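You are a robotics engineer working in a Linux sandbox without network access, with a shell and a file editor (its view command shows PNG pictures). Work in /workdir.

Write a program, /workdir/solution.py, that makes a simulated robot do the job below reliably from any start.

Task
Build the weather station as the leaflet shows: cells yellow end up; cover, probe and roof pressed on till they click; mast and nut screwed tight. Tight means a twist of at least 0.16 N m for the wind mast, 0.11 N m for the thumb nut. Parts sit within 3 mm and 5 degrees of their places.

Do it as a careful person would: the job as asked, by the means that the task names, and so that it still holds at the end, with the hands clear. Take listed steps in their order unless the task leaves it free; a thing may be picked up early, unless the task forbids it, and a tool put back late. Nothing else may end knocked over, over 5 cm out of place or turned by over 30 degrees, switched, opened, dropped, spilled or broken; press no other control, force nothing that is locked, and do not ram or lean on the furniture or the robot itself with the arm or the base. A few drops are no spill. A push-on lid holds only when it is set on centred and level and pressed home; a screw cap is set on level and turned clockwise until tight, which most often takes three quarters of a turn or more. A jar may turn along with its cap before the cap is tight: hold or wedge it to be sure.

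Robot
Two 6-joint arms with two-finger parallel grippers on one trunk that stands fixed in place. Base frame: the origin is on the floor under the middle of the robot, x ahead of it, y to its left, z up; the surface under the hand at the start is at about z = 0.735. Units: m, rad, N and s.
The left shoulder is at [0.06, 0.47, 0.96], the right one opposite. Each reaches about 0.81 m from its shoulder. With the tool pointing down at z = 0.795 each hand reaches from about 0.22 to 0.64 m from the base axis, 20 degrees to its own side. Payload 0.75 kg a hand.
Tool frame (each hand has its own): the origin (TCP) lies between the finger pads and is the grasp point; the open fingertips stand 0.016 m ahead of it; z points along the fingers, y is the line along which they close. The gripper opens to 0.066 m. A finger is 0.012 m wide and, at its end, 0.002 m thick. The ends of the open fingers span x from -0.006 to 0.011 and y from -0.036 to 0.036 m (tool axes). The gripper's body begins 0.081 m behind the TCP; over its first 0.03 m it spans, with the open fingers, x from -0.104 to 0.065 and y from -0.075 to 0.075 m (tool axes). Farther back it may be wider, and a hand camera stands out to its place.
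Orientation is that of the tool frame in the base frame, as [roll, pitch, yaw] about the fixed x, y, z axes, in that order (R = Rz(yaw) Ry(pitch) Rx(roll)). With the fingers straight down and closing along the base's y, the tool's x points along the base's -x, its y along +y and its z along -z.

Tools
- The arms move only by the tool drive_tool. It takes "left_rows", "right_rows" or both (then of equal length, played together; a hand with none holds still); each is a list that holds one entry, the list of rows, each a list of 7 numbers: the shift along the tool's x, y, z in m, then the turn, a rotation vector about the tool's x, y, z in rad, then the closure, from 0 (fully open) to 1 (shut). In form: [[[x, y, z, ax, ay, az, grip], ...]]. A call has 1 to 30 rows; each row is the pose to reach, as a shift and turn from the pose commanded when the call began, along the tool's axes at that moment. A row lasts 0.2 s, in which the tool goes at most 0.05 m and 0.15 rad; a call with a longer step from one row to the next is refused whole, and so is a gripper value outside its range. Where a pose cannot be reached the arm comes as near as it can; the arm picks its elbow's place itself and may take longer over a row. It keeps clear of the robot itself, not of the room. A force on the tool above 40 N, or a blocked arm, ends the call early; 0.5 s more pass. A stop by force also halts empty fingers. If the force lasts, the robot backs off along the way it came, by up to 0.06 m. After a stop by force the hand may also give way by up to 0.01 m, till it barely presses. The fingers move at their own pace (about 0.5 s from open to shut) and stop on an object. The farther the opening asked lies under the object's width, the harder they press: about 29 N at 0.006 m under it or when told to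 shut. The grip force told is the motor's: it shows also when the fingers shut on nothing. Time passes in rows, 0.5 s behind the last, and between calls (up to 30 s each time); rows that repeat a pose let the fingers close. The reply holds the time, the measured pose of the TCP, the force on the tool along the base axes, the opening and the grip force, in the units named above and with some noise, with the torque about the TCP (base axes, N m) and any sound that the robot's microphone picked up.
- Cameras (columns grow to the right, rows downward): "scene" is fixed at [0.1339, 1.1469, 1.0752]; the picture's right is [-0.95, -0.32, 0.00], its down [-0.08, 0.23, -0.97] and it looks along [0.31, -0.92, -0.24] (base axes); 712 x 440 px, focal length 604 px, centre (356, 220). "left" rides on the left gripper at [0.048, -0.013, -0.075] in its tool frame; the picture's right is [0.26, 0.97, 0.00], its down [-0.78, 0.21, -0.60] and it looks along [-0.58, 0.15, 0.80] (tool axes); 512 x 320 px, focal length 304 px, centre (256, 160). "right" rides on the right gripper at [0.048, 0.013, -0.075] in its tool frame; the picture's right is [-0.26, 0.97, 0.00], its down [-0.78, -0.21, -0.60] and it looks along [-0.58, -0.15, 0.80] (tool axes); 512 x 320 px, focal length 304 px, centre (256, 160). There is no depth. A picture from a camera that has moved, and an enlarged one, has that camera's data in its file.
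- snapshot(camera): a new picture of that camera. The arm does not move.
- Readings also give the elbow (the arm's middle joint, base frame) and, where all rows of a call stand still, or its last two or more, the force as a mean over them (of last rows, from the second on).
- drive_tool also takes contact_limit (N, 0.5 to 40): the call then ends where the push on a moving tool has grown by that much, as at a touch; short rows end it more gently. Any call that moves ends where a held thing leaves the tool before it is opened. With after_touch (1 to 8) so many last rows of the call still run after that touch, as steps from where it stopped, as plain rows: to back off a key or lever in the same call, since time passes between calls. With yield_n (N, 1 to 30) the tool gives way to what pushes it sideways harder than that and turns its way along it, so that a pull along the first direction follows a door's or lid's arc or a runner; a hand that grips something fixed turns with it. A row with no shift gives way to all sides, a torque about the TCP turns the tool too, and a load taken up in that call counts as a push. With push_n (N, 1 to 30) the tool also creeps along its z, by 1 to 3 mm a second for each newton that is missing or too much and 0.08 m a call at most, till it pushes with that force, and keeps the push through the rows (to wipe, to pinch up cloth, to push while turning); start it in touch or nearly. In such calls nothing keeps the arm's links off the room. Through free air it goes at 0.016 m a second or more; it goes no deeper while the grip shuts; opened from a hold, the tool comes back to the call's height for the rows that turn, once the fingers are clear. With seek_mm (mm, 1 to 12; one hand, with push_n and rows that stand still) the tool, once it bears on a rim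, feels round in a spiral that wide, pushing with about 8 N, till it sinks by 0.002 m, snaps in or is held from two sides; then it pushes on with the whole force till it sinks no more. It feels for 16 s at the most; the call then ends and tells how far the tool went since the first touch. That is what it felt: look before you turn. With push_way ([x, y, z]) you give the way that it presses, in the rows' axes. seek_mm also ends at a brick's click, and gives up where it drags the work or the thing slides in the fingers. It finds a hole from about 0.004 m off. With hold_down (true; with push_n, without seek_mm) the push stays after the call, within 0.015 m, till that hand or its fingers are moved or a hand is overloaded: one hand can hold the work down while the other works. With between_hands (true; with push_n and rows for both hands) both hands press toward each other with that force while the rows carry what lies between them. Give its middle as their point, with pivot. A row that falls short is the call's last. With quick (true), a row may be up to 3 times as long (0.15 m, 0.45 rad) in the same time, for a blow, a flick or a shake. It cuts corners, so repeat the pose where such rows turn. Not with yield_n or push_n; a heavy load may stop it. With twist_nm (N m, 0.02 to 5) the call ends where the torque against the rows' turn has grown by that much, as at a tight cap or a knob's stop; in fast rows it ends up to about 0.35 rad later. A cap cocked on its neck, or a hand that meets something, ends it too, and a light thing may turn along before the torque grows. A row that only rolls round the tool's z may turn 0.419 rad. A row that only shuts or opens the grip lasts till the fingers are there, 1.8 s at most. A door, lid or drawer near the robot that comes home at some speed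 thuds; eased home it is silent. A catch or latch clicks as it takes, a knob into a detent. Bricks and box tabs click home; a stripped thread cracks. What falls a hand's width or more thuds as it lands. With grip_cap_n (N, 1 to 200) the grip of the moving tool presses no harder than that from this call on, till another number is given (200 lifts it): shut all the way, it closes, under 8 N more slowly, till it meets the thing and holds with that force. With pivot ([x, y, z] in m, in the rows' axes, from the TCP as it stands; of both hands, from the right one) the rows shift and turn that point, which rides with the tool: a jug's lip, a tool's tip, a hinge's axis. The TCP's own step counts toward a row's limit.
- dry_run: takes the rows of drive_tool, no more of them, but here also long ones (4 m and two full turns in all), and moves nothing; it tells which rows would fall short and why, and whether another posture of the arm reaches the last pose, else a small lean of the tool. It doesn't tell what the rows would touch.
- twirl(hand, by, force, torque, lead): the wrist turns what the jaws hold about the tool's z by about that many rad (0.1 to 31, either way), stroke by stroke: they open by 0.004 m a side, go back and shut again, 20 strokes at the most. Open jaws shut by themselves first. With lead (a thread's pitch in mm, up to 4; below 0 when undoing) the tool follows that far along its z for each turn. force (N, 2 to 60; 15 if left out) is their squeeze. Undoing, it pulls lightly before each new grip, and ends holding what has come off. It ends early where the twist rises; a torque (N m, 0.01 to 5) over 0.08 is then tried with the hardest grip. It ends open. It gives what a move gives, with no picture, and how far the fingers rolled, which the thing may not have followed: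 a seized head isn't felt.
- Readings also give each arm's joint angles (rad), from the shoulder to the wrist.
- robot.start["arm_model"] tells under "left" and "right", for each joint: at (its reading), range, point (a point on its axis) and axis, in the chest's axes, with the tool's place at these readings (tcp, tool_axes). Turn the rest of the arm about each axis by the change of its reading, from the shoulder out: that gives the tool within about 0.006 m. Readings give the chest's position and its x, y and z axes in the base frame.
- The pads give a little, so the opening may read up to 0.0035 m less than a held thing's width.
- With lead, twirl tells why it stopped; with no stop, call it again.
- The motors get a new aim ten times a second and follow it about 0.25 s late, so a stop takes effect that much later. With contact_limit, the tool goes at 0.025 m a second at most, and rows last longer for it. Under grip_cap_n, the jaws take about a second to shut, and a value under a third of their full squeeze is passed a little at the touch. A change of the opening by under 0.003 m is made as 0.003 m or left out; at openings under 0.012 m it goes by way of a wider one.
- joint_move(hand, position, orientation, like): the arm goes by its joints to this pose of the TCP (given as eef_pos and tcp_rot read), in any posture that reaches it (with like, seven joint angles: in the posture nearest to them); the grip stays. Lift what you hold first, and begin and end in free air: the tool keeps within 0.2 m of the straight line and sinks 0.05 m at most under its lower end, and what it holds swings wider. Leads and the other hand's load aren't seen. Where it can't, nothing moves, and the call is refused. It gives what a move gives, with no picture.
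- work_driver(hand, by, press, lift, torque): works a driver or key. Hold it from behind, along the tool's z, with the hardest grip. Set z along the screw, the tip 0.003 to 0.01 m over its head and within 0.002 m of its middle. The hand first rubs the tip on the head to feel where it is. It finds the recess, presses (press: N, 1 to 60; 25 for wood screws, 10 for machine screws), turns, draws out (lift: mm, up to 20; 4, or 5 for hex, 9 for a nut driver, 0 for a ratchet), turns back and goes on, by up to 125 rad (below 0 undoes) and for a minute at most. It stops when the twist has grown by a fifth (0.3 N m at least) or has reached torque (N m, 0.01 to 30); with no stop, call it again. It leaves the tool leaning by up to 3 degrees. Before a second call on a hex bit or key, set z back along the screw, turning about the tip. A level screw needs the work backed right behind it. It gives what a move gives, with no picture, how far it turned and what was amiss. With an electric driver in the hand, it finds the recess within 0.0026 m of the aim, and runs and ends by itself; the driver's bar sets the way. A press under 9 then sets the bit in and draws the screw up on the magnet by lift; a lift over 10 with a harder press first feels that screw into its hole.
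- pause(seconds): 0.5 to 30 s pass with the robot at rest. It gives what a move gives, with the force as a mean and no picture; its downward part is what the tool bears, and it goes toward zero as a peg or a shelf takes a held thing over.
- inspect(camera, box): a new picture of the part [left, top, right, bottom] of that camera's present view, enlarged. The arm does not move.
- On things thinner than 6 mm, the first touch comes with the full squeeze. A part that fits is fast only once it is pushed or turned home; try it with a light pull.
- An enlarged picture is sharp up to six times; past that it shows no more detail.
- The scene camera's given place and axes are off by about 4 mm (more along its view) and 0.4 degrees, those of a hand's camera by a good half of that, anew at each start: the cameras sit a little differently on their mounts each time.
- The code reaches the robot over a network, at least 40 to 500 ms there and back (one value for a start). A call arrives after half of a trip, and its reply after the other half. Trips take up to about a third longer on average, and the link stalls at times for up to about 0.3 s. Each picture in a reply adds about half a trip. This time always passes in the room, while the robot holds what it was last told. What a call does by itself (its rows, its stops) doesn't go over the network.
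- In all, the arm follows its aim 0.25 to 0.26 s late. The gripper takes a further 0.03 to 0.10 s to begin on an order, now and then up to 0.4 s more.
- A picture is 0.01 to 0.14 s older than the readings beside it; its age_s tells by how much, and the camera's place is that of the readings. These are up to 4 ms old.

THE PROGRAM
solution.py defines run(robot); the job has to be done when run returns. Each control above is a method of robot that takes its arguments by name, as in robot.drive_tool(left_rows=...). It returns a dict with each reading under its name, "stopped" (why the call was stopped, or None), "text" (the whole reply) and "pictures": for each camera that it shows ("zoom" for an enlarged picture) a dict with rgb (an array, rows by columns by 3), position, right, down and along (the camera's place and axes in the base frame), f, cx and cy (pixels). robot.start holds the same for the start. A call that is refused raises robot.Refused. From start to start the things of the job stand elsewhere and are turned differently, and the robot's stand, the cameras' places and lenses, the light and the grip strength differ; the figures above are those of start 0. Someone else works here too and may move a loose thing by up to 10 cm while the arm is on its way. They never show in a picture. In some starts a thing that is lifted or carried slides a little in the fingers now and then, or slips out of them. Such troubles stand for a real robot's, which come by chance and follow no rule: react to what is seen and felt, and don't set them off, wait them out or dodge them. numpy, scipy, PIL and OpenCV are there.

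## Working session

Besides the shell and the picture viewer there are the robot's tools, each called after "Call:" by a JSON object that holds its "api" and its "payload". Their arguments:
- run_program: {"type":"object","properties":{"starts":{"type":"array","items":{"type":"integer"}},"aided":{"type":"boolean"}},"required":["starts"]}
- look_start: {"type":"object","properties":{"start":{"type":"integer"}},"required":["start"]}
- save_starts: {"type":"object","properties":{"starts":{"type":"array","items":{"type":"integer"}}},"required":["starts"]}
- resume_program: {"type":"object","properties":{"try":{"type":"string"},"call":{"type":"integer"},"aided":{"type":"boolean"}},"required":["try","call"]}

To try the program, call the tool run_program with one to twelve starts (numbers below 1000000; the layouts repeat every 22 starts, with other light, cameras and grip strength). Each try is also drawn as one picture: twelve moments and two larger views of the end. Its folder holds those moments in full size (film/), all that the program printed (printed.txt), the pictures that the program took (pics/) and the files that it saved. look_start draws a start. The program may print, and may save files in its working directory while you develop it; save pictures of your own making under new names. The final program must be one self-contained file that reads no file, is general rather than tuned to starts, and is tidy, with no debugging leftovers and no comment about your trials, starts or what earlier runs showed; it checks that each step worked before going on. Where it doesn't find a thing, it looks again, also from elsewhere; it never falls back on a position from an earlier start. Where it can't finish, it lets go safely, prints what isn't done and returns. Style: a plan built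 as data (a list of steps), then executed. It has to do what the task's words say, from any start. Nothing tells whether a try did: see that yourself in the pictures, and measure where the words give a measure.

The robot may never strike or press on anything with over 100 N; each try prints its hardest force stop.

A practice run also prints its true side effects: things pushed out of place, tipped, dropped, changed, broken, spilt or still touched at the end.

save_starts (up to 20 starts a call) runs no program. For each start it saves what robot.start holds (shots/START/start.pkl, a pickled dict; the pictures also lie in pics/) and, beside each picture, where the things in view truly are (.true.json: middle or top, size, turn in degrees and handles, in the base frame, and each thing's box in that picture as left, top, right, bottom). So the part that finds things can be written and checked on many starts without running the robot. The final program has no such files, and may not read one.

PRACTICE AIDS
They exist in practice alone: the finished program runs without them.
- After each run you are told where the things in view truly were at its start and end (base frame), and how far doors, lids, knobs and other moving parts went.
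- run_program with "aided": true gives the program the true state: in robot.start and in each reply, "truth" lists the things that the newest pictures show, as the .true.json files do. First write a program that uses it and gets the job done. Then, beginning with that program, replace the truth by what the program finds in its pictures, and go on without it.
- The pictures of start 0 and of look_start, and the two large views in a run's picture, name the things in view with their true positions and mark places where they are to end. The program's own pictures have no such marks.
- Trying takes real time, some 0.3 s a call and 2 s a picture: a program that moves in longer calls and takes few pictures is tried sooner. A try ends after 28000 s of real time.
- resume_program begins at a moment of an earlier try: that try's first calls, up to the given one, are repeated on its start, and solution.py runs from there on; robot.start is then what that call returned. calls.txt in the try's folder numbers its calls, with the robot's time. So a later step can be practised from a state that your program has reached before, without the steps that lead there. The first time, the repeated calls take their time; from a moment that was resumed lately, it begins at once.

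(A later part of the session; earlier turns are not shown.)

```bash
cd /workdir && cat src/k_build.py src/j_plan.py
```

```text
# ------------------------------------------------------------------ building

HOVER, FIRST_TURN, PITCH, MOST_TURNS, MOST_STROKES = 12 * MM, 45 * DEG, 1.25 * MM, 7, 32
TOP_PUSH, SEATED, CENTRED, SQUARE, ROUNDS = 32.0, 2.3 * MM, 3 * MM, 4.5 * DEG, 9


def note(*_):
    pass


def keep(*_):
    pass


def sample(thing, count=40):
    return apply(thing.T, thing.shape.skin[::max(1, len(thing.shape.skin) // count)])


def credit(thing, support, views, scene):
    """How well the pictures bear out a fitted part, from 0 to 1."""
    share, count = support
    return share * min(count / 12, 1) * colouring(thing, views, scene, unseen=1.0)


class Builder(Bench):
    """Takes the parts, puts them in their places and checks them there."""

    def __init__(self, robot):
        super().__init__(robot)
        self.mishaps = Trouble, robot.Refused
        self.placed, self.fast = None, False    # this step's part once it is on, and whether it has clicked or is tight
        self.upset, self.stale = False, True    # whether the hands have to be freed, and the parts to be found anew

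    def host(self, step):
        return next(thing for thing in [self.base] + self.built if thing.kind == step.host)

    def seat(self, step, height=0.0, turn=0.0):
        return self.host(step).T @ pose(np.array(step.place) * MM + height * UP, rot_z(turn))

    def offset(self, step, thing):
        """Where a part's foot is, seen from its seat."""
        return apply(inv(self.seat(step)), thing.T[:3, 3])

    def squared(self, step, thing, height):
        """The pose nearest to a part's own in which it stands straight, so far over its seat."""
        axes = self.seat(step)[:3, :3]
        turn = heading(axes.T @ rot(swing(thing.T[:3, 2], axes[:, 2])) @ thing.T[:3, 0])
        return self.seat(step, height, math.pi * round(turn / math.pi) if thing.kind == "cover" else turn)

    # Measuring

    def close_views(self, ball, points, elevation, side=None):
        """Two pictures by the nearer hand's camera, and all that may show in them."""
        arm = min(self.arms, key=lambda arm: norm(ball[0] - arm.shoulder))
        self.park(arm.other)
        return self.views_of(arm, ball, points, elevation, side), self.scene(arm)

    def examine(self, thing):
        """Fits a loose part to new close pictures."""
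        side = thing.T[:3, 2] if thing.kind in ("cover", "tube") and lean(thing.T) > 0.5 else None
        views, scene = self.close_views((thing.middle, thing.shape.radius + 12 * MM), sample(thing), 38 * DEG, side)
        before = thing.T.copy()
        fit({thing: resting_belief(thing, self.mat, 4 * MM)}, views, scene, (6, 4, 2.5, 1.5))
        support = fit({thing: grounded_belief(thing, self.mat)}, views, scene, (2, 1.2, 0.8, 0.5))[thing]
        note("examine", thing.kind, support, credit(thing, support, views, scene), d6(before, thing.T), mm(thing.middle), lean(thing.T) / DEG)
        keep("look_" + thing.kind, views, [thing], scene)
        if credit(thing, support, views, scene) < 0.25:
            raise Trouble(f"the {thing.kind} is not where it was")
        if thing.kind == "cover":
            note("openness", openness(thing, views))
            if (openness(thing, views) or 0) < 0:
                turn_over(thing)

    def track(self, step, views, scene):
        """Follows the base, which may slide, and the step's host, which may lean."""
        host = self.host(step)
        before, hb = self.base.T.copy(), host.T.copy()
        prior = belief(self.base, (1.5 * MM, 1.5 * MM, 0.5 * MM), (0.002, 0.002, 0.006))
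        support = fit({self.base: prior}, views, scene, (5, 3, 2, 1.2), MM, self.riders(self.base))[self.base]
        if host is not self.base:
            fit({host: belief(host, (MM, MM, 0.5 * MM), 0.008)}, views, scene, (3, 2, 1.2), MM, self.riders(host))
        note("  track", support, "base", d6(before, self.base.T), "host", d6(hb, host.T))
        if support[0] < 0.35:
            raise Trouble("the station is not where it was")

    def riders(self, host):
        return [thing for thing in self.built if thing is not self.placed and host.kind in ("base", HOSTS[thing.kind])]

    def measure_load(self, step, arm):
        """Looks at the held part over its seat with both cameras, and notes how it sits in the hand."""
        thing, host, watcher = arm.load, self.host(step), arm.other
        entry, top = self.seat(step, step.travel * MM)[:3, 3], apply(thing.T, [0, 0, min(thing.shape.height, 0.08)])
        radius = max(norm(top - entry) / 2 + 16 * MM, min(thing.shape.radius, 0.05) + 8 * MM)
        points = np.vstack([sample(thing, 30), entry + circle(12 * MM, 0, 12)])
        views = self.views_of(watcher, ((entry + top) / 2 - UP * 8 * MM, radius), points, 20 * DEG) + [arm.look()]
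        scene, before, trials = self.scene(watcher), thing.T, []
        self.track(step, views, scene)
        for slip in np.array([0, -7, 7]) * MM:
            thing.T = shifted(before, slip * UP)
            prior = belief(thing, 3 * MM, (0.05, 0.15, 0.05), arm.hand[:3, :3])
            _, count = fit({thing: prior}, views, scene, (7, 5, 3, 2, 1.2), MM)[thing]
            trials.append((count * (0.93 if slip else 1), slip, thing.T))
        thing.T = max(trials)[2]
        beliefs = {host: belief(host, 0.5 * MM, 0.002), thing: belief(thing, MM, 0.02)}
        support = fit(beliefs, views, scene, (2, 1.2, 0.8, 0.5), MM, self.riders(host))
        note("measure", support[thing], credit(thing, support[thing], views, scene), support[host], [t[0] for t in trials], "in hand", d6(inv(arm.hand) @ before, inv(arm.hand) @ thing.T), "open", thing.kind == "cover" and openness(thing, views))
        keep("hover_" + thing.kind, views, [thing, host], scene)
        if credit(thing, support[thing], views, scene) < 0.2:
            thing.T = before
            raise Trouble(f"the {thing.kind} does not show in the fingers as it should")
        arm.hold(thing)

    def check(self, step):
        """Looks at the part that has been put on; returns how high it stands over its seat, or None if it is askew."""
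        thing, span = self.placed, step.travel * MM + self.placed.shape.height
        ball = self.seat(step, span / 2)[:3, 3], max(span / 2, thing.shape.radius) + 14 * MM
        thing.T = self.squared(step, thing, 0.0)
        views, scene = self.close_views(ball, sample(thing), 24 * DEG)
        self.track(step, views, scene)
        starts = [pose((0, 0, height * MM)) for height in np.arange(0, step.travel + 6, 6)]
        starts += [pose(rotation=rot_z(turn * DEG)) for turn in SPINS.get(thing.kind, ())]
        home, trials = self.squared(step, thing, 0.0), []
        for number, start in enumerate(starts):
            thing.T = home @ start
            prior = belief(thing, (1.5 * MM, 1.5 * MM, 3 * MM), (0.03, 0.03, 0.2))
            support = fit({thing: prior}, views, scene, (6, 4, 2.5, 1.5, 1, 0.7), 0.5 * MM)[thing]
            trials.append((credit(thing, support, views, scene) * (0.93 if number else 1), number, thing.T))
        worth, _, thing.T = max(trials)
        offset, tilt = self.offset(step, thing), lean(inv(home) @ thing.T)
        note("check", thing.kind, worth, np.array([t[0] for t in trials[:8]]), mm(offset), tilt / DEG)
        keep("done_" + thing.kind, views, [thing, self.host(step)], scene)
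        if worth < 0.22:
            self.built.remove(thing)
            self.placed = None
            raise Trouble(f"the {thing.kind} is not in its place")
        if max(tilt / SQUARE, norm(offset[:2]) / CENTRED) > (2 if self.fast or step.twists else 1):
            return None
        thing.T = self.squared(step, thing, offset[2] if offset[2] > SEATED else 0.0)
        return offset[2]

    # Carrying

    def reach(self, thing, hold):
        """Brings the open fingers round a part, or the shut ones over it; returns the hand's pose there."""
        arm = hold.arm
        self.park(arm.other)
        arm.open_to(hold.style.opening)
        self.go(arm, arm.joints(thing.T @ hold.grip @ pose(hold.away)))
        if hold.style.span:
            views, scene, before = [arm.look()], self.scene(arm), thing.T.copy()
            support = fit({thing: belief(thing, 0.8 * MM, 0.005)}, views, scene, (2, 1.2, 0.8), 0.3 * MM)[thing]
            note("pre", support, credit(thing, support, views, scene), d6(before, thing.T))
            keep("pre_" + thing.kind, views, [thing], scene)
            if thing is not self.placed and credit(thing, support, views, scene) < 0.2:
                raise Trouble(f"the {thing.kind} is not where it was")
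        arm.engaged = hold
        if not arm.settle(thing.T @ hold.grip, PAD, np.array([1.3, 1.3, 1.2]) * MM):
            raise Trouble(f"the fingers cannot get at the {thing.kind}")
        return thing.T @ hold.grip

    def shut_on(self, thing, arm):
        arm.open_to(0)
        if not arm.grips:
            note("width", mm(arm.width))
            raise Trouble(f"the fingers did not get the {thing.kind}")

    def pick(self, thing, hold, rise):
        arm = hold.arm
        hand = self.reach(thing, hold)
        self.shut_on(thing, arm)
        note("shut", mm(arm.width), hold.style.span, d6(arm.hand, hand))
        if thing is self.placed:
            self.loose.append(self.built.pop())
            self.placed = None
        across, middle = arm.hand[:3, 1], apply(thing.T, [0, 0, apply(hold.grip, PAD)[2]])
        thing.T = shifted(thing.T, across * (across @ (arm.hand[:3, 3] - middle)))
        arm.hold(thing)
        arm.slide(shifted(arm.hand, UP * rise))

    def carry(self, arm, sites):
        """Takes the held part over the site that suits its hand best; returns the hand's pose at that site."""
        turns = [pose(rotation=rot_z(turn * DEG)) for turn in range(0, 360, 180 if arm.load.kind == "cover" else 5)]
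        holds = [(site.best(arm, arm.engaged.style, site.thing.T @ turns @ inv(arm.grip)), site) for site in sites]
        hold, site = min(holds, key=lambda pair: pair[0].cost, default=(Hold(math.inf), None))
        if hold.arm is None:
            raise Trouble(f"the {arm.load.kind} cannot be set down as it is held")
        hand, arm.engaged = site.thing.T @ hold.grip, hold
        self.go(arm, arm.joints(shifted(hand, UP * site.rise)))
        return hand

    def set_down(self, arm, sites):
        hand = self.carry(arm, sites)
        hand = shifted(hand, -UP * heights_over_ground(apply(hand @ arm.grip, arm.load.shape.points), self.mat).min())
        if arm.settle(shifted(hand, 5 * MM * UP), PAD, 3 * MM):
            for _, push in itertools.islice(arm.descent(PAD, apply(hand, PAD)[2]), 12):
                if push > 2 or arm.hand[2, 3] < hand[2, 3] - 2 * MM:
                    break
        note("down", d6(arm.hand, hand))
        arm.let_go()

    def fetch(self, step):
        """Brings the step's part over its seat, taking it anew on the way if it has to; returns the arm that holds it."""
        candidates = [self.placed] if self.placed else [thing for thing in self.loose if thing.kind == step.part]
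        if not candidates:
            raise Trouble(f"the {step.part} is nowhere to be seen")
        thing, top = min(candidates, key=lambda thing: norm(self.offset(step, thing))), step.travel * MM + HOVER
        for _ in range(4):
            if not self.placed:
                self.examine(thing)
            rooms, rise = self.rooms(thing), max(top - self.offset(step, thing)[2], HOVER) if self.placed else LIFT
            goal = Site(thing.at(self.seat(step)), rooms, top, FIRST_TURN * bool(step.twists), spins=True)
            hold, site = first_leg(Site(thing, rooms, rise), goal, lambda: self.stages(thing, rooms))
            note("hold", hold.arm.name, hold.style.tilt / DEG, hold.style, hold.cost, "direct" if site is goal else site.thing.T[:3, 3])
            self.pick(thing, hold, rise)
            if site is goal:
                self.carry(hold.arm, [goal])
                return hold.arm
            self.set_down(hold.arm, [site])
        raise Trouble(f"no hand gets a useful hold on the {step.part}")

    # Fitting together

    def lower(self, step, arm, patience):
        """Lowers the held part toward its seat; tells whether it got into its guide.

        Until it is inside, it is pushed with no more than `patience`.
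        """
        arm.clicked, inside = False, False
        for reply, push in itertools.islice(arm.descent(arm.grip[:3, 3], self.seat(step)[2, 3]), 60):
            height = self.offset(step, arm.load)[2]
            inside = height < (step.travel - 2.5) * MM or arm.clicked
            home = arm.clicked if step.clicks else inside and push > 2 if step.twists else push and height < 1.8 * MM
            if home or reply["stopped"] or push > (step.force if inside else patience) or height < -3 * MM:
                break
        note("lowered", inside, arm.clicked, mm(self.offset(step, arm.load)))
        if not inside:
            keep("blocked_" + step.part, [arm.other.look(arm.load.T[:3, 3], 0.03)], [arm.load, self.host(step)], self.scene(arm.other))
        arm.ease()
        if not arm.grips:
            raise Trouble(f"the {step.part} has left the fingers")
        return inside

    def put_on(self, step):
        """Lines the part up over its seat and lowers it, anew if it meets a rim; a screw gets its first turn."""
        arm = self.fetch(step)
        for patience in step.force * np.array([0.5, 0.5, 0.75, 1]):
            self.measure_load(step, arm)
            hand = self.squared(step, arm.load, (step.travel + 3) * MM) @ inv(arm.grip)
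            aligned = arm.settle(hand, arm.grip[:3, 3], np.array([0.7, 0.7, 2]) * MM)
            note("aligned", aligned, mm(self.offset(step, arm.load)))
            if aligned and self.lower(step, arm, patience):
                break
            arm.slide(shifted(arm.hand, HOVER * UP))
        else:
            raise Trouble(f"the {step.part} does not go in")
        if step.twists:
            arm.orbit(shifted(arm.hand, -2 * MM * UP), self.seat(step)[:3, 3], -FIRST_TURN)
            arm.ease()
        self.leave_on(arm)
        self.fast = step.clicks and arm.clicked

    def leave_on(self, arm):
        self.placed, self.fast = arm.load, False
        self.loose.remove(arm.load)
        self.built.append(arm.load)
        arm.let_go()

    def press(self, step):
        """Presses the part home with shut fingers on its top; tells whether it clicked."""
        thing = self.placed
        hold = best_hold(Site(thing, self.rooms(thing), spot=f"{thing.kind} top"))
        note("press", hold.arm.name, hold.style.tilt / DEG, hold.cost)
        arm, touch = hold.arm, apply(self.reach(thing, hold), PAD)[2] - TOP_GAP * MM
        floor, arm.clicked = touch - self.offset(step, thing)[2] - 6 * MM, False
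        for reply, push in itertools.islice(arm.descent(PAD, touch), 60):
            if arm.clicked or reply["stopped"] or push > TOP_PUSH or apply(arm.hand, PAD)[2] < floor:
                break
        arm.ease()
        arm.let_go()
        return arm.clicked

    def wind(self, step, spot, twist):
        """Turns the screw clockwise, stroke by stroke, until it resists with this twist."""
        thing, height = self.placed, max(self.offset(step, self.placed)[2], 0)
        hold, back, forth = widest_sweep(Site(thing.at(self.squared(step, thing, 0.0)), self.rooms(thing), spot=spot))
        note("wind", spot, hold.arm.name, hold.style.tilt / DEG, back / DEG, forth / DEG)
        thing.T = self.squared(step, thing, height)
        arm, hand, twists = hold.arm, self.reach(thing, hold), []
        axis, share = apply(hand, PAD), (back - forth) / (2 * math.pi)
        idle = [arm.orbit(hand, axis, end) for end in (back, forth) * 3][1::2]
        note("  idle", np.array(idle))
        for stroke in range(min(math.ceil(MOST_TURNS / share), MOST_STROKES)):
            now = shifted(hand, -UP * min(stroke * share * PITCH, height))
            arm.orbit(now, axis, back)
            self.shut_on(thing, arm)
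            twists.append(arm.orbit(shifted(now, -1.5 * MM * UP), axis, forth) - np.mean(idle))
            note("  stroke", twists[-1], mm(apply(arm.hand, PAD) - axis), arm.torque, arm.force @ rot_z(arm.q[0]), mm(arm.width))
            arm.open_to(hold.style.opening)
            if len(twists) >= 3 and np.median(twists[-3:]) > twist and twists[-1] > twist:
                break
        arm.orbit(now, axis, 0.0)
        arm.let_go()
        thing.T = self.squared(step, thing, 0.0)
        if np.median(twists[-3:]) < twist:
            raise Trouble(f"the {thing.kind} does not come tight")

    # Seeing a step through

    def free_hands(self, step):
        """Sets down what is still held, and takes both hands out of the way."""
        for arm in self.arms:
            if arm.engaged:
                arm.ease()
            over_seat = arm.load and norm(self.offset(step, arm.load)[:2]) < 20 * MM
            if arm.load and arm.grips:
                if over_seat:
                    arm.slide(shifted(arm.hand, UP * max(step.travel * MM + HOVER - self.offset(step, arm.load)[2], 3 * MM)))
                self.park(arm.other)
                self.set_down(arm, self.stages(arm.load, {arm: self.room(arm, alone=True)}))
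            elif over_seat:
                self.leave_on(arm)
            elif arm.engaged:
                arm.let_go()
        if not all([self.park(arm) for arm in self.arms * 2][2:]):
            raise Trouble("the hands find no way out")
        self.upset = False

    def advance(self, step):
        """Does what the step needs next; tells whether it is seen to be done."""
        if self.upset:
            self.free_hands(step)
        if not self.placed:
            if self.stale:
                self.take_stock(collections.Counter(s.part for s in PLAN) - collections.Counter(t.kind for t in self.built))
                self.stale = False
            self.put_on(step)
        height = self.check(step)
        if height is None:
            self.put_on(step)
        elif step.twists and (height > SEATED or not self.fast):
            for spot, twist in step.twists:
                self.wind(step, spot, twist)
            self.fast = True
        elif height < SEATED and (self.fast or not step.clicks):
            return True
        elif f"{step.part} top" in GRIPS:
            self.fast |= self.press(step)
        else:
            self.put_on(step)
        return False

    def carry_out(self, step):
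        """Works at a step until it is done, starting afresh after a mishap; tells whether that worked."""
        self.placed, self.fast = None, False
        for _ in range(ROUNDS):
            try:
                if self.advance(step):
                    return True
            except self.mishaps as mishap:
                print(f"{step.part}: {mishap}")
                note("TROUBLE", step.part, mishap)
                self.upset = self.stale = True
        return False

    def withdraw(self, step):
        for _ in range(3):
            try:
                return self.free_hands(step)
            except self.mishaps as mishap:
                print(f"withdrawing: {mishap}")


def run(robot):
    builder = Builder(robot)
    left = list(itertools.dropwhile(builder.carry_out, PLAN))
    builder.withdraw((left or PLAN)[0])
    print("Not done: " + ", ".join(step.part for step in left) if left else "The weather station is built.")


# ------------------------------------------------------------------ the plan

@dataclass(frozen=True)
class Step:
    """A part goes on or into its host, down a guide of `travel` mm to `place` (mm, in the host's frame).

    The fingers that hold it push with up to `force`.  A part that `clicks` is pressed until it does.
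    A screw has `twists`: where it is held, and the twist in N m up to which it is turned there.
    """
    part: str
    host: str
    place: tuple
    travel: float
    force: float = 9.0
    clicks: bool = False
    twists: tuple = ()


PLAN = [
    Step("cell", "base", (HOLDER - CELL_STEP, 0, 26.5), 33.5, force=14),
    Step("cell", "base", (HOLDER + CELL_STEP, 0, 26.5), 33.5, force=14),
    Step("cover", "base", (HOLDER, 0, 26), 50, force=20, clicks=True),
    Step("probe", "base", (TEMP, 0, 27.5), 10, force=20, clicks=True),
    Step("louvre", "probe", (0, 0, 10), 62),
    Step("louvre", "probe", (0, 0, 23), 49),
    Step("louvre", "probe", (0, 0, 36), 36),
    Step("louvre", "probe", (0, 0, 49), 23),
    Step("roof", "probe", (0, 0, 63.5), 8.5, force=20, clicks=True),
    Step("tube", "base", (RAIN, 0, 26), 17.5),
    Step("funnel", "tube", (0, 0, 60.5), 9.5),
    Step("mast", "base", (WIND, 0, 27.5), 10, twists=(("mast", 0.075), ("mast collar", 0.18))),
    Step("rotor", "mast", (0, 0, 98.5), 71.5),
    Step("ring", "mast", (0, 0, 129), 41),
    Step("vane", "mast", (0, 0, 137.3), 32.7),
    Step("nut", "mast", (0, 0, 160), 10, twists=(("nut", 0.13),)),
]
HOSTS = {step.part: step.host for step in PLAN}
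```

```bash
cd /workdir && cat src/a_base.py src/f_arm.py
```

```text
"""Builds the weather station of the leaflet with two arms.

The hands first survey the table; the same pictures calibrate both arms.  Every
part is a small solid model that is fitted to the pictures, whether it lies on
the table, sits in a hand or is already in place.  PLAN lists the steps.

Poses are 4x4 matrices in the calibrated base frame; units are m, rad, N and s.
"""
import collections
import functools
import itertools
import math
from dataclasses import dataclass, field

import cv2
import numpy as np
from scipy import ndimage
from scipy.spatial import ConvexHull, cKDTree
from scipy.spatial.transform import Rotation

MM = 0.001
DEG = math.pi / 180
UP = np.array([0.0, 0.0, 1.0])
HANDS = ("left", "right")


class Trouble(Exception):
    """A step did not work out; the message says why."""


# ------------------------------------------------------------------ geometry

def rot_x(a):
    c, s = math.cos(a), math.sin(a)
    return np.array([[1, 0, 0], [0, c, -s], [0, s, c]])


def rot_y(a):
    c, s = math.cos(a), math.sin(a)
    return np.array([[c, 0, s], [0, 1, 0], [-s, 0, c]])


def rot_z(a):
    c, s = math.cos(a), math.sin(a)
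    return np.array([[c, -s, 0], [s, c, 0], [0, 0, 1]])


def rot(vector):
    return cv2.Rodrigues(np.asarray(vector, float))[0]


def rotvec(matrix):
    return Rotation.from_matrix(matrix).as_rotvec()


def pose(position=(0, 0, 0), rotation=None):
    T = np.eye(4)
    T[:3, 3] = position
    if rotation is not None:
        T[:3, :3] = rotation
    return T


def inv(T):
    return pose(-T[:3, :3].T @ T[:3, 3], T[:3, :3].T)


def apply(T, points):
    return np.asarray(points) @ T[:3, :3].T + T[:3, 3]


def shifted(T, shift):
    T = T.copy()
    T[..., :3, 3] += shift
    return T


def turned(T, vector, about):
    """T turned by a rotation vector about a point."""
    R = rot(vector)
    return pose(about + R @ (T[:3, 3] - about), R @ T[:3, :3])


def between(A, B, share):
    turn = rotvec(B[:3, :3] @ A[:3, :3].T)
    return pose(A[:3, 3] + share * (B[:3, 3] - A[:3, 3]), rot(share * turn) @ A[:3, :3])


def difference(A, B):
    """The shift and the turn that lead from pose A to pose B."""
    return np.r_[B[:3, 3] - A[:3, 3], rotvec(B[:3, :3] @ A[:3, :3].T)]


def norm(v):
    return float(np.linalg.norm(v))


def unit(v):
    return np.asarray(v, float) / max(norm(v), 1e-12)


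def swing(a, b):
    """The shortest rotation vector that takes direction a to direction b."""
    axis = np.cross(a, b)
    if norm(axis) < 1e-9:
        axis = np.cross(a, [0.6, 0.8, 0.0]) if np.dot(a, b) < 0 else axis
    return unit(axis) * math.atan2(norm(np.cross(a, b)), np.dot(a, b))


def wrap(angle):
    return (angle + math.pi) % (2 * math.pi) - math.pi


def heading(v):
    return math.atan2(v[1], v[0])


def lean(T):
    """The angle between a pose's z axis and the vertical."""
    return math.acos(np.clip(T[2, 2], -1, 1))


def pointing(azimuth, tilt=0.0, roll=0.0):
    """Tool axes: fingers down, then tipped by `tilt` toward `azimuth`."""
    return rot_z(azimuth) @ rot_y(math.pi - tilt) @ rot_z(roll)


def skew(v):
    S = np.zeros(v.shape[:-1] + (3, 3))
    S[..., 0, 1], S[..., 0, 2], S[..., 1, 2] = -v[..., 2], v[..., 1], -v[..., 0]
    return S - np.swapaxes(S, -1, -2)


# ---------------------------------------------------------------- kinematics

UPPER_ARM, FOREARM, WRIST, ELBOW_OFFSET = 0.30594, 0.3, 0.1997, 0.1974
# The part of each joint's range that is used; it keeps off the singular postures.
JOINT_LOW = np.array([-2.4, -1.2, 0.30, -2.3, 0.20, -2.95])
JOINT_HIGH = np.array([2.4, 1.19, 2.7, 2.3, 2.12, 2.95])
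FULL_OPENING = 0.066


def arm_points(shoulder, q):
    """Elbow, wrist centre and forearm axes at joint angles q."""
    A, upper, fore = rot_z(q[0]), q[1] + ELBOW_OFFSET, q[1] + q[2]
    elbow = shoulder + UPPER_ARM * A @ [math.sin(upper), 0, math.cos(upper)]
    wrist = elbow + FOREARM * A @ [math.sin(fore), 0, math.cos(fore)]
    return elbow, wrist, A @ rot_y(fore)


def forward(shoulder, q):
    _, wrist, R = arm_points(shoulder, q)
    R = R @ rot_z(q[3]) @ rot_y(q[4]) @ rot_z(q[5])
    return pose(wrist + WRIST * R[:, 2], R)


def inverse(shoulder, T):
    """Elbow-up joint angles for one pose or an array of them; beyond its reach the arm comes out straight."""
    x, y, z = np.moveaxis(T[..., :3, 3] - WRIST * T[..., :3, 2] - shoulder, -1, 0)
    out, base = np.hypot(x, y), np.arctan2(y, x)
    span = np.hypot(out, z)
    upper = np.arctan2(out, z) - np.arccos(np.minimum((UPPER_ARM ** 2 + span ** 2 - FOREARM ** 2) / (2 * UPPER_ARM * span), 1))
    fore = np.arctan2(out - UPPER_ARM * np.sin(upper), z - UPPER_ARM * np.cos(upper))
    (cb, cf), (sb, sf), (ex, ey, ez) = np.cos([base, fore]), np.sin([base, fore]), np.moveaxis(T[..., :3, :3], (-2, -1), (0, 1))
    ahead = cb * ex + sb * ey
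    u, v, w = cf * ahead[2] - sf * ez[2], cb * ey[2] - sb * ex[2], sf * ahead + cf * ez
    return np.stack([base, upper - ELBOW_OFFSET, fore - upper + ELBOW_OFFSET,
                     np.arctan2(v, u), np.arctan2(np.hypot(u, v), w[2]), np.arctan2(w[1], -w[0])], -1)


def joint_margin(q):
    return np.minimum(q - JOINT_LOW, JOINT_HIGH - q).min(-1)


def camera_pose(picture):
    axes = np.array([picture["right"], picture["down"], picture["along"]], float).T
    u, _, vt = np.linalg.svd(axes)
    return pose(picture["position"], u @ vt)


# ---------------------------------------------------------------------- arms

ROW_SHIFT, ROW_TURN, MOST_ROWS = 0.045, 0.14, 30
STIFFNESS = np.array([45, 240, 200, 22, 37, 15])    # of the joints, in N m per rad
SPRING, STRIDE_PUSH = 400, 1.5                      # a hand's upward give in N per m, and the push of a blocked step
CLICKS = ("snap", "click")
SWOOP, LEAST_TURN = 12 * MM, np.array([0.005, 0.012, 0.010, 0.008, 0.008, 0.008])


def limb(start, end):
    return Thing("limb", pose(start, rot(swing(UP, unit(end - start)))), LIMB)


class Arm:
    """One arm with its hand, its camera and the part that it holds."""

    def __init__(self, robot, name):
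        start = robot.start
        self.robot, self.name, self.side = robot, name, 1 if name == "left" else -1
        self.shoulder = np.add(start["arm_model"][name]["point"][1], start["chest position"])
        self.errors = np.zeros(12)      # joint offsets, then the camera's shift and turn on its mount
        self.closure, self.clicked, self.other = 0.0, False, None
        self.load = self.grip = self.engaged = None     # the held part, its pose in the hand, and the Hold in use
        self.take(start)
        self.aim, self.bias, self.adrift = self.read, np.zeros(6), True
        picture = start["pictures"][name]
        self.mount = self.given_mount = inv(self.read) @ camera_pose(picture)
        self.lens, self.frame = picture["f"], np.array(np.shape(picture["rgb"])[1::-1])
        self.gain = np.ones(3, np.float32)

    def take(self, reply):
        rotation = Rotation.from_euler("xyz", reply[f"{self.name}_tcp_rot"]).as_matrix()
        self.read, self.width = pose(reply[f"{self.name}_eef_pos"], rotation), reply[f"{self.name}_width"]
        self.force, self.torque = np.array(reply[f"{self.name}_ft_force"]), np.array(reply[f"{self.name}_torque"])
        self.clicked |= any(word in line for line in reply["text"].splitlines() if "heard" in line for word in CLICKS)
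        if self.load:
            self.load.T = self.hand @ self.grip

    @property
    def q(self):
        return self.joints(self.read) + self.errors[:6]

    @property
    def hand(self):
        return forward(self.shoulder, self.q)

    def hold(self, thing):
        """Notes that the hand holds this thing where it now is, or nothing."""
        self.load, self.grip = thing, thing and inv(self.hand) @ thing.T

    def body(self):
        elbow, wrist, _ = arm_points(self.shoulder, self.q)
        return [Thing("hand", self.hand, hand_shape(round(self.width / MM))), limb(elbow, wrist), limb(self.shoulder, elbow)]

    def in_range(self, q):
        return np.minimum(joint_margin(q), joint_margin(q - self.errors[:6]) + 0.05) > 0

    def joints(self, T):
        return inverse(self.shoulder, T)

    # Moving

    def play(self, aims):
        """Sends commanded poses as rows; returns the last reply."""
        for first in range(0, len(aims), MOST_ROWS):
            batch = aims[first:first + MOST_ROWS]
            steps = [inv(self.aim) @ T for T in batch]
            rows = [[*map(float, S[:3, 3]), *map(float, rotvec(S[:3, :3])), self.closure] for S in steps]
            reply = self.robot.drive_tool(**{f"{self.name}_rows": [rows]})
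            self.take(reply)
            self.other.take(reply)
            self.aim = batch[-1]
            self.adrift |= "out of reach" in reply["text"]
            if reply["stopped"]:
                self.aim, self.adrift = self.read, True
                break
        return reply

    def slack(self, q):
        """Each joint's usual sag, and half of its backlash."""
        reach = norm((forward(self.shoulder, q)[:3, 3] - self.shoulder)[:2])
        return np.array([0, 0.01 - 0.052 * reach, -0.010, 0, 0, 0]), np.array([0.003, 0.026 * reach, 0.005, 0, 0, 0])

    def rows_for(self, path, pace):
        """Commanded poses that lead through joint waypoints, and the way that each joint last turns."""
        here, commands = self.q, [self.joints(self.aim)]
        lead = commands[0] - here
        for a, b in zip([here] + path, path):
            way = np.sign(b - a) * (np.abs(b - a) > 0.001)
            for q in (a, b):
                sag, backlash = self.slack(q)
                lead = np.where(way, sag + way * backlash + self.bias - self.errors[:6], lead)
                if q is b or np.abs(q + lead - commands[-1]).max() > 0.006:
                    commands.append(q + lead)
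        aims = []
        for a, b in zip(commands, commands[1:]):
            for count in itertools.count(1):
                poses = [forward(self.shoulder, q) for q in np.linspace(a, b, count + 1)]
                steps = np.array([difference(A, B) for A, B in zip(poses, poses[1:])]).reshape(-1, 2, 3)
                if (np.linalg.norm(steps, axis=2) < pace * np.array([ROW_SHIFT, ROW_TURN])).all():
                    break
            aims += poses[1:]
        return aims, way

    def follow(self, path, pace=1.0, free=True):
        """Moves through joint waypoints; in free air, what is missed teaches the arm its slack."""
        aims, way = self.rows_for(path, pace)
        stopped = self.play(aims + aims[-1:])["stopped"]
        if stopped:
            raise Trouble(f"the {self.name} arm was stopped: {stopped}")
        if free:
            miss = np.clip(path[-1] - self.q, -0.02, 0.02) * np.abs(way)
            self.bias = np.clip(self.bias + miss * [0.6, 0.6, 0.5, 0.4, 0.4, 0.4], -0.025, 0.025)

    def line(self, T, start=None):
        """Joint waypoints that take the hand straight to a pose."""
        start = self.hand if start is None else start
        step = difference(start, T)
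        count = math.ceil(max(norm(step[:3]) / 0.012, norm(step[3:]) / 0.06, 1e-3))
        return list(self.joints(np.array([between(start, T, (k + 1) / count) for k in range(count)])))

    def slide(self, T, free=True):
        self.follow(self.line(T), 0.3, free)

    def rebase(self):
        """Commands an absolute pose, so that the rows that follow start from a known aim."""
        aim = forward(self.shoulder, self.joints(self.read) + self.slack(self.q)[0])
        mirror = np.where([1, 0, 0, 1, 0, 1], -self.side, 1)
        self.take(self.robot.joint_move(
            hand=self.name, position=aim[:3, 3].tolist(), like=np.insert(self.q * mirror, 2, 0).tolist(),
            orientation=Rotation.from_matrix(aim[:3, :3]).as_euler("xyz").tolist()))
        self.aim, self.bias, self.adrift = aim, np.zeros(6), False

    def swoop(self, T, point):
        """Comes down on a pose with each joint turning one way; returns how far a point of the hand is off."""
        end, above = (self.joints(shifted(T, up * UP)) for up in (0, SWOOP))
        way = np.where(end - above > [0, -0.004, 0, 0, 0, 0], 1, -1)      # a shoulder that hardly turns comes from above
        start = end - way * np.maximum(np.abs(above - end), LEAST_TURN)
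        self.follow(self.line(shifted(T, SWOOP * UP))[:-1] + [start, end], 0.15)
        note("    swoop", mm(apply(self.hand, point) - apply(T, point)), mm(self.bias))
        return apply(self.hand, point) - apply(T, point)

    def orbit(self, T, centre, angle):
        """Takes the hand round a vertical axis, to the pose T turned by this angle; returns the twist that it then feels."""
        now = rotvec(self.hand[:3, :3] @ T[:3, :3].T)[2]
        angles = np.linspace(now, angle, 1 + math.ceil(abs(angle - now) / (0.85 * ROW_TURN)))[1:]
        self.follow([self.joints(turned(T, a * UP, centre)) for a in angles], free=False)
        return self.torque[2]

    def settle(self, T, point, tolerance, tries=7):
        """Comes down on a pose until a point of the hand is within a tolerance (x, y, z); tells whether it got there."""
        self.swoop(shifted(T, 6 * MM * UP), point)
        for leniency in np.linspace(1, 2, tries):
            miss = self.swoop(T, point)
            if miss[2] > 5 * MM:
                break
            if norm(miss / tolerance) < leniency:
                return True
        return False

    def pressing(self, q, point):
        """The lead of each joint's aim that makes a point of the hand press down with one newton."""
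        heights = [apply(forward(self.shoulder, q + d), point)[2] for d in np.vstack([1e-4 * np.eye(6), np.zeros(6)])]
        return (heights[6] - np.array(heights[:6])) / 1e-4 / STIFFNESS

    def descent(self, point, floor):
        """Goes on straight down step by step, the shorter the nearer a point of the hand is to the floor's height.

        What resists is met with a growing push on that point.  Yields each step's reply and the push that was in vain.
        """
        height = lambda: apply(self.hand, point)[2]
        top, lead = self.hand, self.joints(self.aim) - self.q
        start, force = height(), 0.0
        while True:
            before = height()
            stride = np.clip(min(start - before - 3 * MM, before - floor - 3 * MM), 2 * MM, 2 * MM if force else 7 * MM)
            q = self.joints(shifted(top, (before - stride - start) * UP))
            aim = forward(self.shoulder, q + lead + force * self.pressing(q, point))
            reply = self.play([between(self.aim, aim, 0.5), aim, aim, aim])
            headway = before - height()
            note("    low", mm(apply(self.hand, point) - apply(top, point))[:2], mm(height() - floor), "f", force, "F", self.force @ rot_z(q[0]))
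            stuck = headway < 0.5 * MM
            yield reply, (force + STRIDE_PUSH) * stuck
            force = min(1.25 * force + 1.2, force + 3) if stuck else max(force - SPRING * (headway - stride), 0.0) * (force > 0)

    def ease(self):
        """Takes all push out of the arm."""
        aim = forward(self.shoulder, self.q + self.slack(self.q)[0] + self.bias - self.errors[:6])
        self.play([between(self.aim, aim, share) for share in (0.3, 0.6, 1, 1)])

    def open_to(self, width):
        self.closure = float(np.clip(1 - width / FULL_OPENING, 0, 1))
        self.play([self.aim] * 2)

    @property
    def grips(self):
        """Whether the fingers stand as wide as the part that they are meant to hold."""
        return -5 < self.width / MM - self.engaged.style.span < 3

    def let_go(self):
        """Opens the fingers, and draws the hand clear."""
        hold, self.engaged = self.engaged, None
        self.hold(None)
        self.open_to(hold.style.opening)
        self.slide(self.hand @ pose(hold.away))

    # Looking

    def camera_at(self, q, errors):
        return forward(self.shoulder, q + errors[:6]) @ pose(errors[6:9], rot(errors[9:])) @ self.mount

    @property
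    def true_mount(self):
        return pose(self.errors[6:9], rot(self.errors[9:])) @ self.mount

    def look(self, middle=None, radius=None):
        """A new picture; if a ball is given, enlarged to show that ball."""
        if middle is None:
            reply = self.robot.snapshot(camera=self.name)
        else:
            x, y, z = apply(inv(self.hand @ self.true_mount), middle)
            half = np.clip(radius / max(z, 0.02) * self.lens / self.frame[1], 1 / 12, 1 / 2) * self.frame
            centre = np.clip(np.array([x, y]) / max(z, 0.02) * self.lens + self.frame / 2, half, self.frame - half)
            box = [int(round(edge)) for edge in np.r_[centre - half, centre + half]]
            reply = self.robot.inspect(camera=self.name, box=box)
        picture = reply["pictures"][self.name if middle is None else "zoom"]
        q = self.joints(camera_pose(picture) @ inv(self.given_mount))
        view = View(picture["rgb"], picture["f"], (picture["cx"], picture["cy"]), np.eye(4), self, q)
        self.finish(view)
        return view

    def finish(self, view):
        """Gives a view its calibrated pose and colours, and masks the hand's own fingers."""
        view.T = self.true_mount
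        own = [piece.points for piece in hand_shape(round(self.width / MM)).solids[:4]]
        view.free = ~view.cover(own, 3 * view.f / self.lens)
        view.T, view.gain = self.camera_at(view.q, self.errors), self.gain
```

```bash
cd /workdir && cat src/g_room.py src/h_grasp.py
```

```text
# ------------------------------------------------------------- keeping clear

# How far the fingertips, finger roots and parts of the gripper's body keep off things.
HAND_MARGINS = np.array([1.2, 1.2, 4, 4, 7, 9, 7, 4]) * MM
TRAVEL_MARGIN, ARM_MARGIN, CUBE = 16 * MM, 22 * MM, 30 * MM
TRUNK = Shape(block("black", (0, 220), (-700, 700), (735, 850)),
              *[lathe("black", (140, 850), (140, 930), at=(60, y, 0), sides=12) for y in (470, -470)])


class Room:
    """What one arm has to keep clear of: points on things, and the ground under them."""

    def __init__(self, arm, mat, things, other=None):
        self.arm, self.mat = arm, mat
        x, y = mat.shape.points[:, :2].max(0)
        corners = np.array([(x, y, 0), (-x, y, 0), (-x, -y, 0), (x, -y, 0), (x, y, 0)])
        rim = np.vstack([np.linspace(a, b, 200) for a, b in zip(corners, corners[1:])])
        clouds = [(apply(mat.T, rim), 0), (TRUNK.skin, 0)] + [(apply(t.T, t.shape.skin), 0) for t in things]
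        clouds += [(apply(t.T, t.shape.skin[::4]), ARM_MARGIN) for t in (other.body() if other else ())]
        self.points = np.vstack([points for points, _ in clouds])
        self.padding = np.concatenate([np.full(len(points), padding) for points, padding in clouds])
        cubes = np.floor(self.points / CUBE).astype(int)
        _, first, number = np.unique(cubes @ [1, 1000, 1000000], return_index=True, return_inverse=True)
        self.centres = (cubes[first] + 0.5) * CUBE
        self.members = np.split(np.argsort(number), np.cumsum(np.bincount(number))[:-1])
        self.reaches = np.array([0.87 * CUBE + self.padding[m].max() for m in self.members])

    def gap(self, piece, T, horizon, ground=True):
        """How far a solid is from everything, up to the horizon."""
        normals = T[:3, :3] @ piece.planes[:, :3].T
        offsets = piece.planes[:, 3] - T[:3, 3] @ normals
        gap = min(horizon, heights_over_ground(apply(T, piece.points), self.mat).min()) if ground else horizon
        near = np.flatnonzero(np.linalg.norm(self.centres - apply(T, piece.middle), axis=1)
                              < piece.radius + self.reaches + gap)
        near = near[(self.centres[near] @ normals + offsets).max(1) < self.reaches[near] + gap]
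        if len(near):
            index = np.concatenate([self.members[k] for k in near])
            gap = min(gap, ((self.points[index] @ normals + offsets).max(1) - self.padding[index]).min())
        return gap

    def spare(self, q, width, enough, load=None, grip=None, low=False):
        """The room that hand, forearm and load have beyond their margins, up to `enough`.

        With `low`, the fingertips may come down to the ground.
        """
        T, (elbow, wrist, _) = forward(self.arm.shoulder, q), arm_points(self.arm.shoulder, q)
        solids = [(piece, T, margin) for piece, margin in zip(hand_shape(round(width / MM)).solids, HAND_MARGINS)]
        solids.append((LIMB.solids[0], limb(elbow, wrist).T, 10 * MM))
        solids += [(piece, T @ grip, 0.0) for piece in (load.shape.solids if load else ())]
        for k, (piece, place, margin) in enumerate(solids):
            enough = min(enough, self.gap(piece, place, enough + margin + 1e-9, k > 1 or not low) - margin)
            if enough < 0:
                break
        return enough

    def route(self, goal, chance):
        """Joint waypoints from where the arm is to the goal, or None."""
        arm, start = self.arm, self.arm.q
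        places = lambda q: np.array([forward(arm.shoulder, q)[:3, 3], *arm_points(arm.shoulder, q)[:2]])
        spare = lambda q: self.spare(q, arm.width, TRAVEL_MARGIN, arm.load, arm.grip)
        ends = [(places(q)[0], min(spare(q), TRAVEL_MARGIN) - 3 * MM) for q in (start, goal)]

        def clear(q):
            need = min(room + 0.12 * norm(places(q)[0] - end) for end, room in ends)
            return spare(q) >= min(need, TRAVEL_MARGIN - 1e-6)

        def joined(a, b):
            count = 2 + int(np.abs(b - a) @ [0.7, 0.7, 0.5, 0.15, 0.2, 0.1] / 0.02)
            shares = np.linspace(0, 1, count + 1)[1:-1]
            return all(clear(a + share * (b - a)) for share in sorted(shares, key=lambda s: (s * 4.1) % 1))

        def raised(q):
            T = forward(arm.shoulder, q)
            lifts = [UP * up - T[:3, 2] * back for up, back in ((0.04, 0), (0.03, 0.04), (0.09, 0.03), (0.15, 0.06))]
            return [arm.joints(shifted(T, lift)) for lift in lifts]

        def random_vias():
            for _ in range(60):
                q = start + chance.uniform(0, 1) * (goal - start) + chance.normal(0, 0.25, 6)
                T = forward(arm.shoulder, q)
                T[2, 3] = chance.uniform(0.92, 1.15)
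                yield arm.joints(T)

        if joined(start, goal):
            return [goal]
        trees = [[start]], [[goal]]
        for via in itertools.chain(raised(start), raised(goal), random_vias()):
            if not (arm.in_range(via) and clear(via)):
                continue
            links = [next((path + [via] for path in tree[:12] if joined(path[-1], via)), None) for tree in trees]
            if all(links):
                return links[0][1:] + links[1][-2::-1]
            for tree, link in zip(trees, links):
                tree += [link] if link else []
        return None


# ------------------------------------------------------------ choosing grasps

PAD = np.array([3.5, 0, 9]) * MM        # the point between the pads that is set on a part's axis
TIP_HEIGHT, BACK_OFF, LIFT, JAW_PLAY, REGRASP_COST = 2 * MM, 45 * MM, 30 * MM, 12 * MM, 3.0
WIDEST_SWEEP, TOP_GAP = 125 * DEG, 4
TILTS = (0, 10, 20, 28, 35, 40, 44, 48, 51, 54, 57, 61, 66, 73, 80, 90, 100)
# Where a part may be held: the jaws' span and the height of the fingers' lowest corner on it (mm),
# and, if it is not round there, the azimuth from which the hand comes.  With no span, shut fingers press on it.
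GRIPS = {
    "cell": [(14, 36, None)], "cover": [(27.4, 36, 0), (46.6, 36, 90)], "probe": [(13.6, 34, None)],
    "louvre": [(52, 2, None)], "roof": [(52, 2, None)], "tube": [(34, 42, None)], "funnel": [(52, 21, None)],
    "mast": [(18, 70, None)], "rotor": [(21.6, 20, None)], "ring": [(22, 2, None)], "vane": [(22, 14, None)],
    "nut": [(26, 2.5, None)], "mast collar": [(27.6, 13, None)],
} | {f"{kind} top": [(0, SHAPES[kind].height / MM + TOP_GAP, None)] for kind in ("cell", "cover", "probe", "roof")}
# The same for lying parts, with heights from their axis; then the place along that axis,
# and whether the jaws close on the part's ends.
LYING_GRIPS = {
    "cell": [(14, -5, None, 24, False), (47.6, -5, None, 23.8, True)],
    "cover": [(46.6, 0, 90, 27.5, False), (27.4, 6, 0, 27.5, False), (55, 3, 90, 27.5, True), (55, 13, 0, 27.5, True)],
    "probe": [(13.6, -4.8, None, 36, False)], "tube": [(34, -7, None, 35, False)], "mast": [(18, -6, None, 60, False)],
}


@dataclass(frozen=True)
class Style:
    """A way to hold a part, whatever its turn about its own axis; lengths in mm."""
    tilt: float
    roll: float
    span: float
    low: float
    azimuth: float
    along: float = None
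    endwise: bool = False

    @property
    def opening(self):
        return min(self.span * MM + JAW_PLAY, FULL_OPENING) if self.span else 0.0

    def grip(self):
        """The hand's pose in the part's frame, at azimuth zero."""
        height = self.low + 5.3 * abs(math.sin(self.tilt)) + 6 * abs(math.cos(self.tilt))
        grip = pose((0, 0, height * MM), pointing(0, self.tilt, self.roll)) @ pose(-PAD)
        if self.along is None:
            return grip
        return pose((0, 0, self.along * MM), rot_y(90 * DEG) @ rot_z(90 * DEG * self.endwise)) @ grip

    @property
    def azimuths(self):
        if self.azimuth is None:
            return np.arange(0, 1 if self.endwise else 360, 7.5) * DEG
        return self.azimuth * DEG + np.array([0, math.pi])


@functools.cache
def styles(spot):
    ways = list(itertools.product(TILTS, GRIPS[spot]))
    ways += itertools.product(range(-56, 57, 7), LYING_GRIPS.get(spot, ()))
    return [Style(tilt * DEG, roll, *grip) for tilt, grip in ways for roll in (0, math.pi)]


@functools.cache
def grips(spot):
    """All poses of the hand in a part's frame, and the number of each one's style."""
    found = [(pose(rotation=rot_z(azimuth)) @ style.grip, number)
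             for number, style in enumerate(styles(spot)) for azimuth in style.azimuths]
    return tuple(np.array(column) for column in zip(*found))


@dataclass
class Hold:
    """A hand's pose in a part's frame, and the shift along its own axes by which it gets clear of the part."""
    cost: float
    arm: Arm = None
    style: Style = None
    grip: np.ndarray = None
    away: np.ndarray = None


def strain(q):
    """A cost that grows toward the joints' limits and the singular postures."""
    room = np.maximum(np.minimum(q - JOINT_LOW, JOINT_HIGH - q), 0)
    return np.exp(-room / [0.1, 0.1, 0.17, 0.1, 0.13, 0.1]) @ [1.5, 1.5, 4, 1.5, 3, 1.5]


def ground_lift(hands, openings, mat):
    """How far each of these poses has to be raised to keep the fingertips off the ground."""
    tips = np.vstack([piece.points for piece in hand_shape(0).solids[:2]])
    outward = np.repeat([[0, 0.5, 0], [0, -0.5, 0]], len(tips) // 2, 0)
    tips = np.concatenate([tips + outward * (openings - less)[:, None, None] for less in (0, JAW_PLAY)], 1)
    heights = heights_over_ground(tips @ hands[:, :3, :3].transpose(0, 2, 1) + hands[:, None, :3, 3], mat)
    return np.maximum(TIP_HEIGHT - heights.min(1), 0)


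class Site:
    """A pose at which a part is taken or set down, with the best hold there for each arm and style.

    `rise` is the way straight up from there, and `sweep` the turn that a screw needs before it is let go.
    With `spins`, the part may come to stand there turned any way about its axis.  `spot` names other GRIPS
    than the part's usual ones.
    """

    def __init__(self, thing, rooms, rise=LIFT, sweep=0.0, spins=False, spot=None):
        self.thing, self.rooms, self.rise, self.sweep, self.spins = thing, rooms, rise, sweep, spins
        self.styles, self.holds = styles(spot or thing.kind), {}
        T, (local, numbers) = thing.T, grips(spot or thing.kind)
        hands = (T if thing.kind == "cover" else T @ pose(rotation=rot_z(heading(T[2, :2])))) @ local
        level = (np.abs(hands[:, 2, 1]) < 0.3) & (hands[:, 2, 2] < -0.25)
        self.hands, self.numbers = hands[level], numbers[level]
        self.costs = np.full((len(rooms), len(self.styles)), math.inf)      # too low, until checked
        for row, arm in zip(self.costs, rooms):
            costs, numbers, *_ = self.options(arm, self.hands, self.numbers)
            np.minimum.at(row, numbers, costs)

    def swept(self, hands, share=1.0):
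        return turned(np.eye(4), -share * self.sweep * self.thing.T[:3, 2], self.thing.T[:3, 3]) @ hands

    def options(self, arm, hands, numbers):
        """The holds within the arm's range: costs, style numbers, poses, ways out and the joint angles passed."""
        near = arm.in_range(arm.joints(hands))
        hands, numbers = hands[near], numbers[near]
        opening, fuss = np.array([(s.opening, 0.3 * bool(s.roll) + s.endwise) for s in self.styles])[numbers].T
        lift = ground_lift(hands, opening, self.rooms[arm].mat)
        hands = shifted(hands, lift[:, None] * UP)
        last, found = self.swept(hands), []
        poses = [hands, shifted(hands, UP * self.rise), shifted(hands, UP * self.rise / 2)]
        poses += [self.swept(hands, 0.5), last] if self.sweep else []
        slant = 2 * (hands[:, 2, 2] + 1) + (hands[:, 2, 1] / 0.2) ** 2 + fuss
        for back, up, extra in ((BACK_OFF, 0, 0), (0, LIFT, 0.3), (1.7 * BACK_OFF, 0, 0.4)):
            away = up * UP - back * last[:, :3, 2]
            paths = arm.joints(np.stack(poses + [shifted(last, away / 2), shifted(last, away)], 1))
            good = arm.in_range(paths).all(1) & (np.ptp(paths, axis=1).max(1) < 1 + 2 * self.sweep) & (lift < 5 * MM)
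            idle = np.clip(1 - (paths[:, 2, 1] - paths[:, 1, 1]) / (0.25 * self.rise), 0, 3)    # a shoulder at rest sticks
            costs = slant + extra + idle + (strain(paths[:, 0]) + strain(paths).max(1)) / 2
            away = np.einsum("ni,nij->nj", away, last[:, :3, :3])
            found.append([column[good] for column in (costs, numbers, hands, away, paths)])
        return [np.concatenate(column) for column in zip(*found)]

    def fits(self, hand, style, away):
        """Whether the fingers can get to the part and close on it without meeting the rest of it."""
        tests = [(1, 0.0, 4 * MM)]
        if not (self.spins and self.thing.kind in ("rotor", "vane")):
            tests += [(0, (style.span + 4) * MM, 0.2 * MM)] + [(share, style.opening, 2 * MM) for share in (0, 0.3, 0.6)]
        return all(hand_shape(round(width / MM)).distance(
            apply(inv(hand @ pose(share * away)) @ self.thing.T, self.thing.shape.skin)).min() > margin
            for share, width, margin in tests)

    def best(self, arm, style, hands):
        """The cheapest hold, among these poses of the hand, that is within reach and clear."""
        room, best = self.rooms[arm], Hold(math.inf)
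        options = zip(*self.options(arm, hands, np.full(len(hands), self.styles.index(style))))
        for cost, _, hand, away, path in sorted(options, key=lambda option: option[0]):
            spare = 10 * MM if cost < best.cost else 0
            for q in path:
                spare = room.spare(q, style.opening, spare, low=True) if spare > 0 else 0
            cost += 2.5 * (1 - spare / (10 * MM)) ** 2
            if spare > 0 and cost < best.cost and self.fits(self.swept(hand), style, away) \
                    and room.spare(path[-1], 0, 3 * MM) >= 3 * MM:
                best = Hold(cost, arm, style, inv(self.thing.T) @ hand, away)
        return best

    def check(self, key):
        """Works out one entry of the costs in full; tells whether that was still to do."""
        if key in self.holds:
            return False
        side, number = divmod(key, len(self.styles))
        self.holds[key] = self.best(list(self.rooms)[side], self.styles[number], self.hands[self.numbers == number])
        self.costs.flat[key] = self.holds[key].cost
        return True


def cheapest_way(start, goal, stages):
    """The cheapest way to carry a part to its goal, if need be by way of stages: its cost and its legs.

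    A leg is the hold that takes the part, and the site that it goes to.
    """
    sites = [start, goal] + stages
    while True:
        costs = np.array([site.costs.ravel() for site in sites])
        rests = [np.where(np.arange(len(sites)) == 1, 0, math.inf)]
        for _ in range(3):
            via = (costs + (costs + rests[-1][:, None]).min(0)).min(1) + REGRASP_COST
            rests.append(np.r_[math.inf, 0, via[2:]])
        here, legs, total = 0, [], (costs[0] + costs + rests[-1][:, None]).min()
        while here != 1 and total < math.inf:
            following, key = divmod(int(np.argmin(costs[here] + costs + rests.pop()[:, None])), costs.shape[1])
            legs.append((sites[here], sites[following], key))
            here = following
        ends = [(site, key) for *pair, key in legs for site in pair]
        if not any(site.check(key) for site, key in ends[:1] + ends[::-1]):
            return total, [(a.holds[key], b) for a, b, key in legs]


def first_leg(start, goal, stages):
    cost, legs = cheapest_way(start, goal, [])
    if cost > REGRASP_COST + 2:
        cost, legs = cheapest_way(start, goal, stages())
    if not legs:
        raise Trouble(f"no hand can bring the {start.thing.kind} to its place")
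    return legs[0]


def best_hold(site):
    _, legs = cheapest_way(site, site, [])
    if not legs:
        raise Trouble(f"no hand can get at the {site.thing.kind}")
    return legs[0][0]


def widest_sweep(site):
    """The hold from which a hand can go farthest round a standing part, and the two ends of that way."""
    step, axis, ways = 3 * DEG, site.thing.T[:3, 3], []

    def longest(free):
        labels, count = ndimage.label(free)
        return max((np.flatnonzero(labels == k + 1) for k in range(count)), key=len, default=np.zeros(0, int))

    def worth(style, run):
        return min(len(run) * step, WIDEST_SWEEP) - 0.5 * style.tilt - 0.2 * bool(style.roll)

    for arm, style in itertools.product(site.rooms, site.styles):
        azimuths = heading(axis - arm.shoulder) + np.arange(-30, 31) * step
        hands = np.array([pose(axis, rot_z(azimuth)) for azimuth in azimuths]) @ style.grip
        qs = arm.joints(hands)
        free = arm.in_range(qs) & (strain(qs) < 2.2) & (np.abs(np.gradient(qs, axis=0)).max(1) < 3 * step)
        if style.along is None and style.tilt < 70 * DEG:
            ways.append((worth(style, longest(free)), arm, style, hands, qs, free))
    best = -math.inf, None
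    for bound, arm, style, hands, qs, free in sorted(ways, key=lambda way: -way[0]):
        if bound > best[0]:
            run = longest([ok and site.rooms[arm].spare(q, style.opening, 2 * MM) >= 2 * MM for ok, q in zip(free, qs)])
            if len(run) > 3 and worth(style, run) > best[0]:
                for k in run[len(run) // 2], run[-2], run[1]:
                    hold = site.best(arm, style, hands[k:k + 1])
                    if hold.arm:
                        best = worth(style, run), (hold, *np.clip((run[[-1, 0]] - k) * step, -WIDEST_SWEEP, WIDEST_SWEEP))
                        break
    if best[1] is None:
        raise Trouble(f"no hand can turn the {site.thing.kind}")
    return best[1]
```

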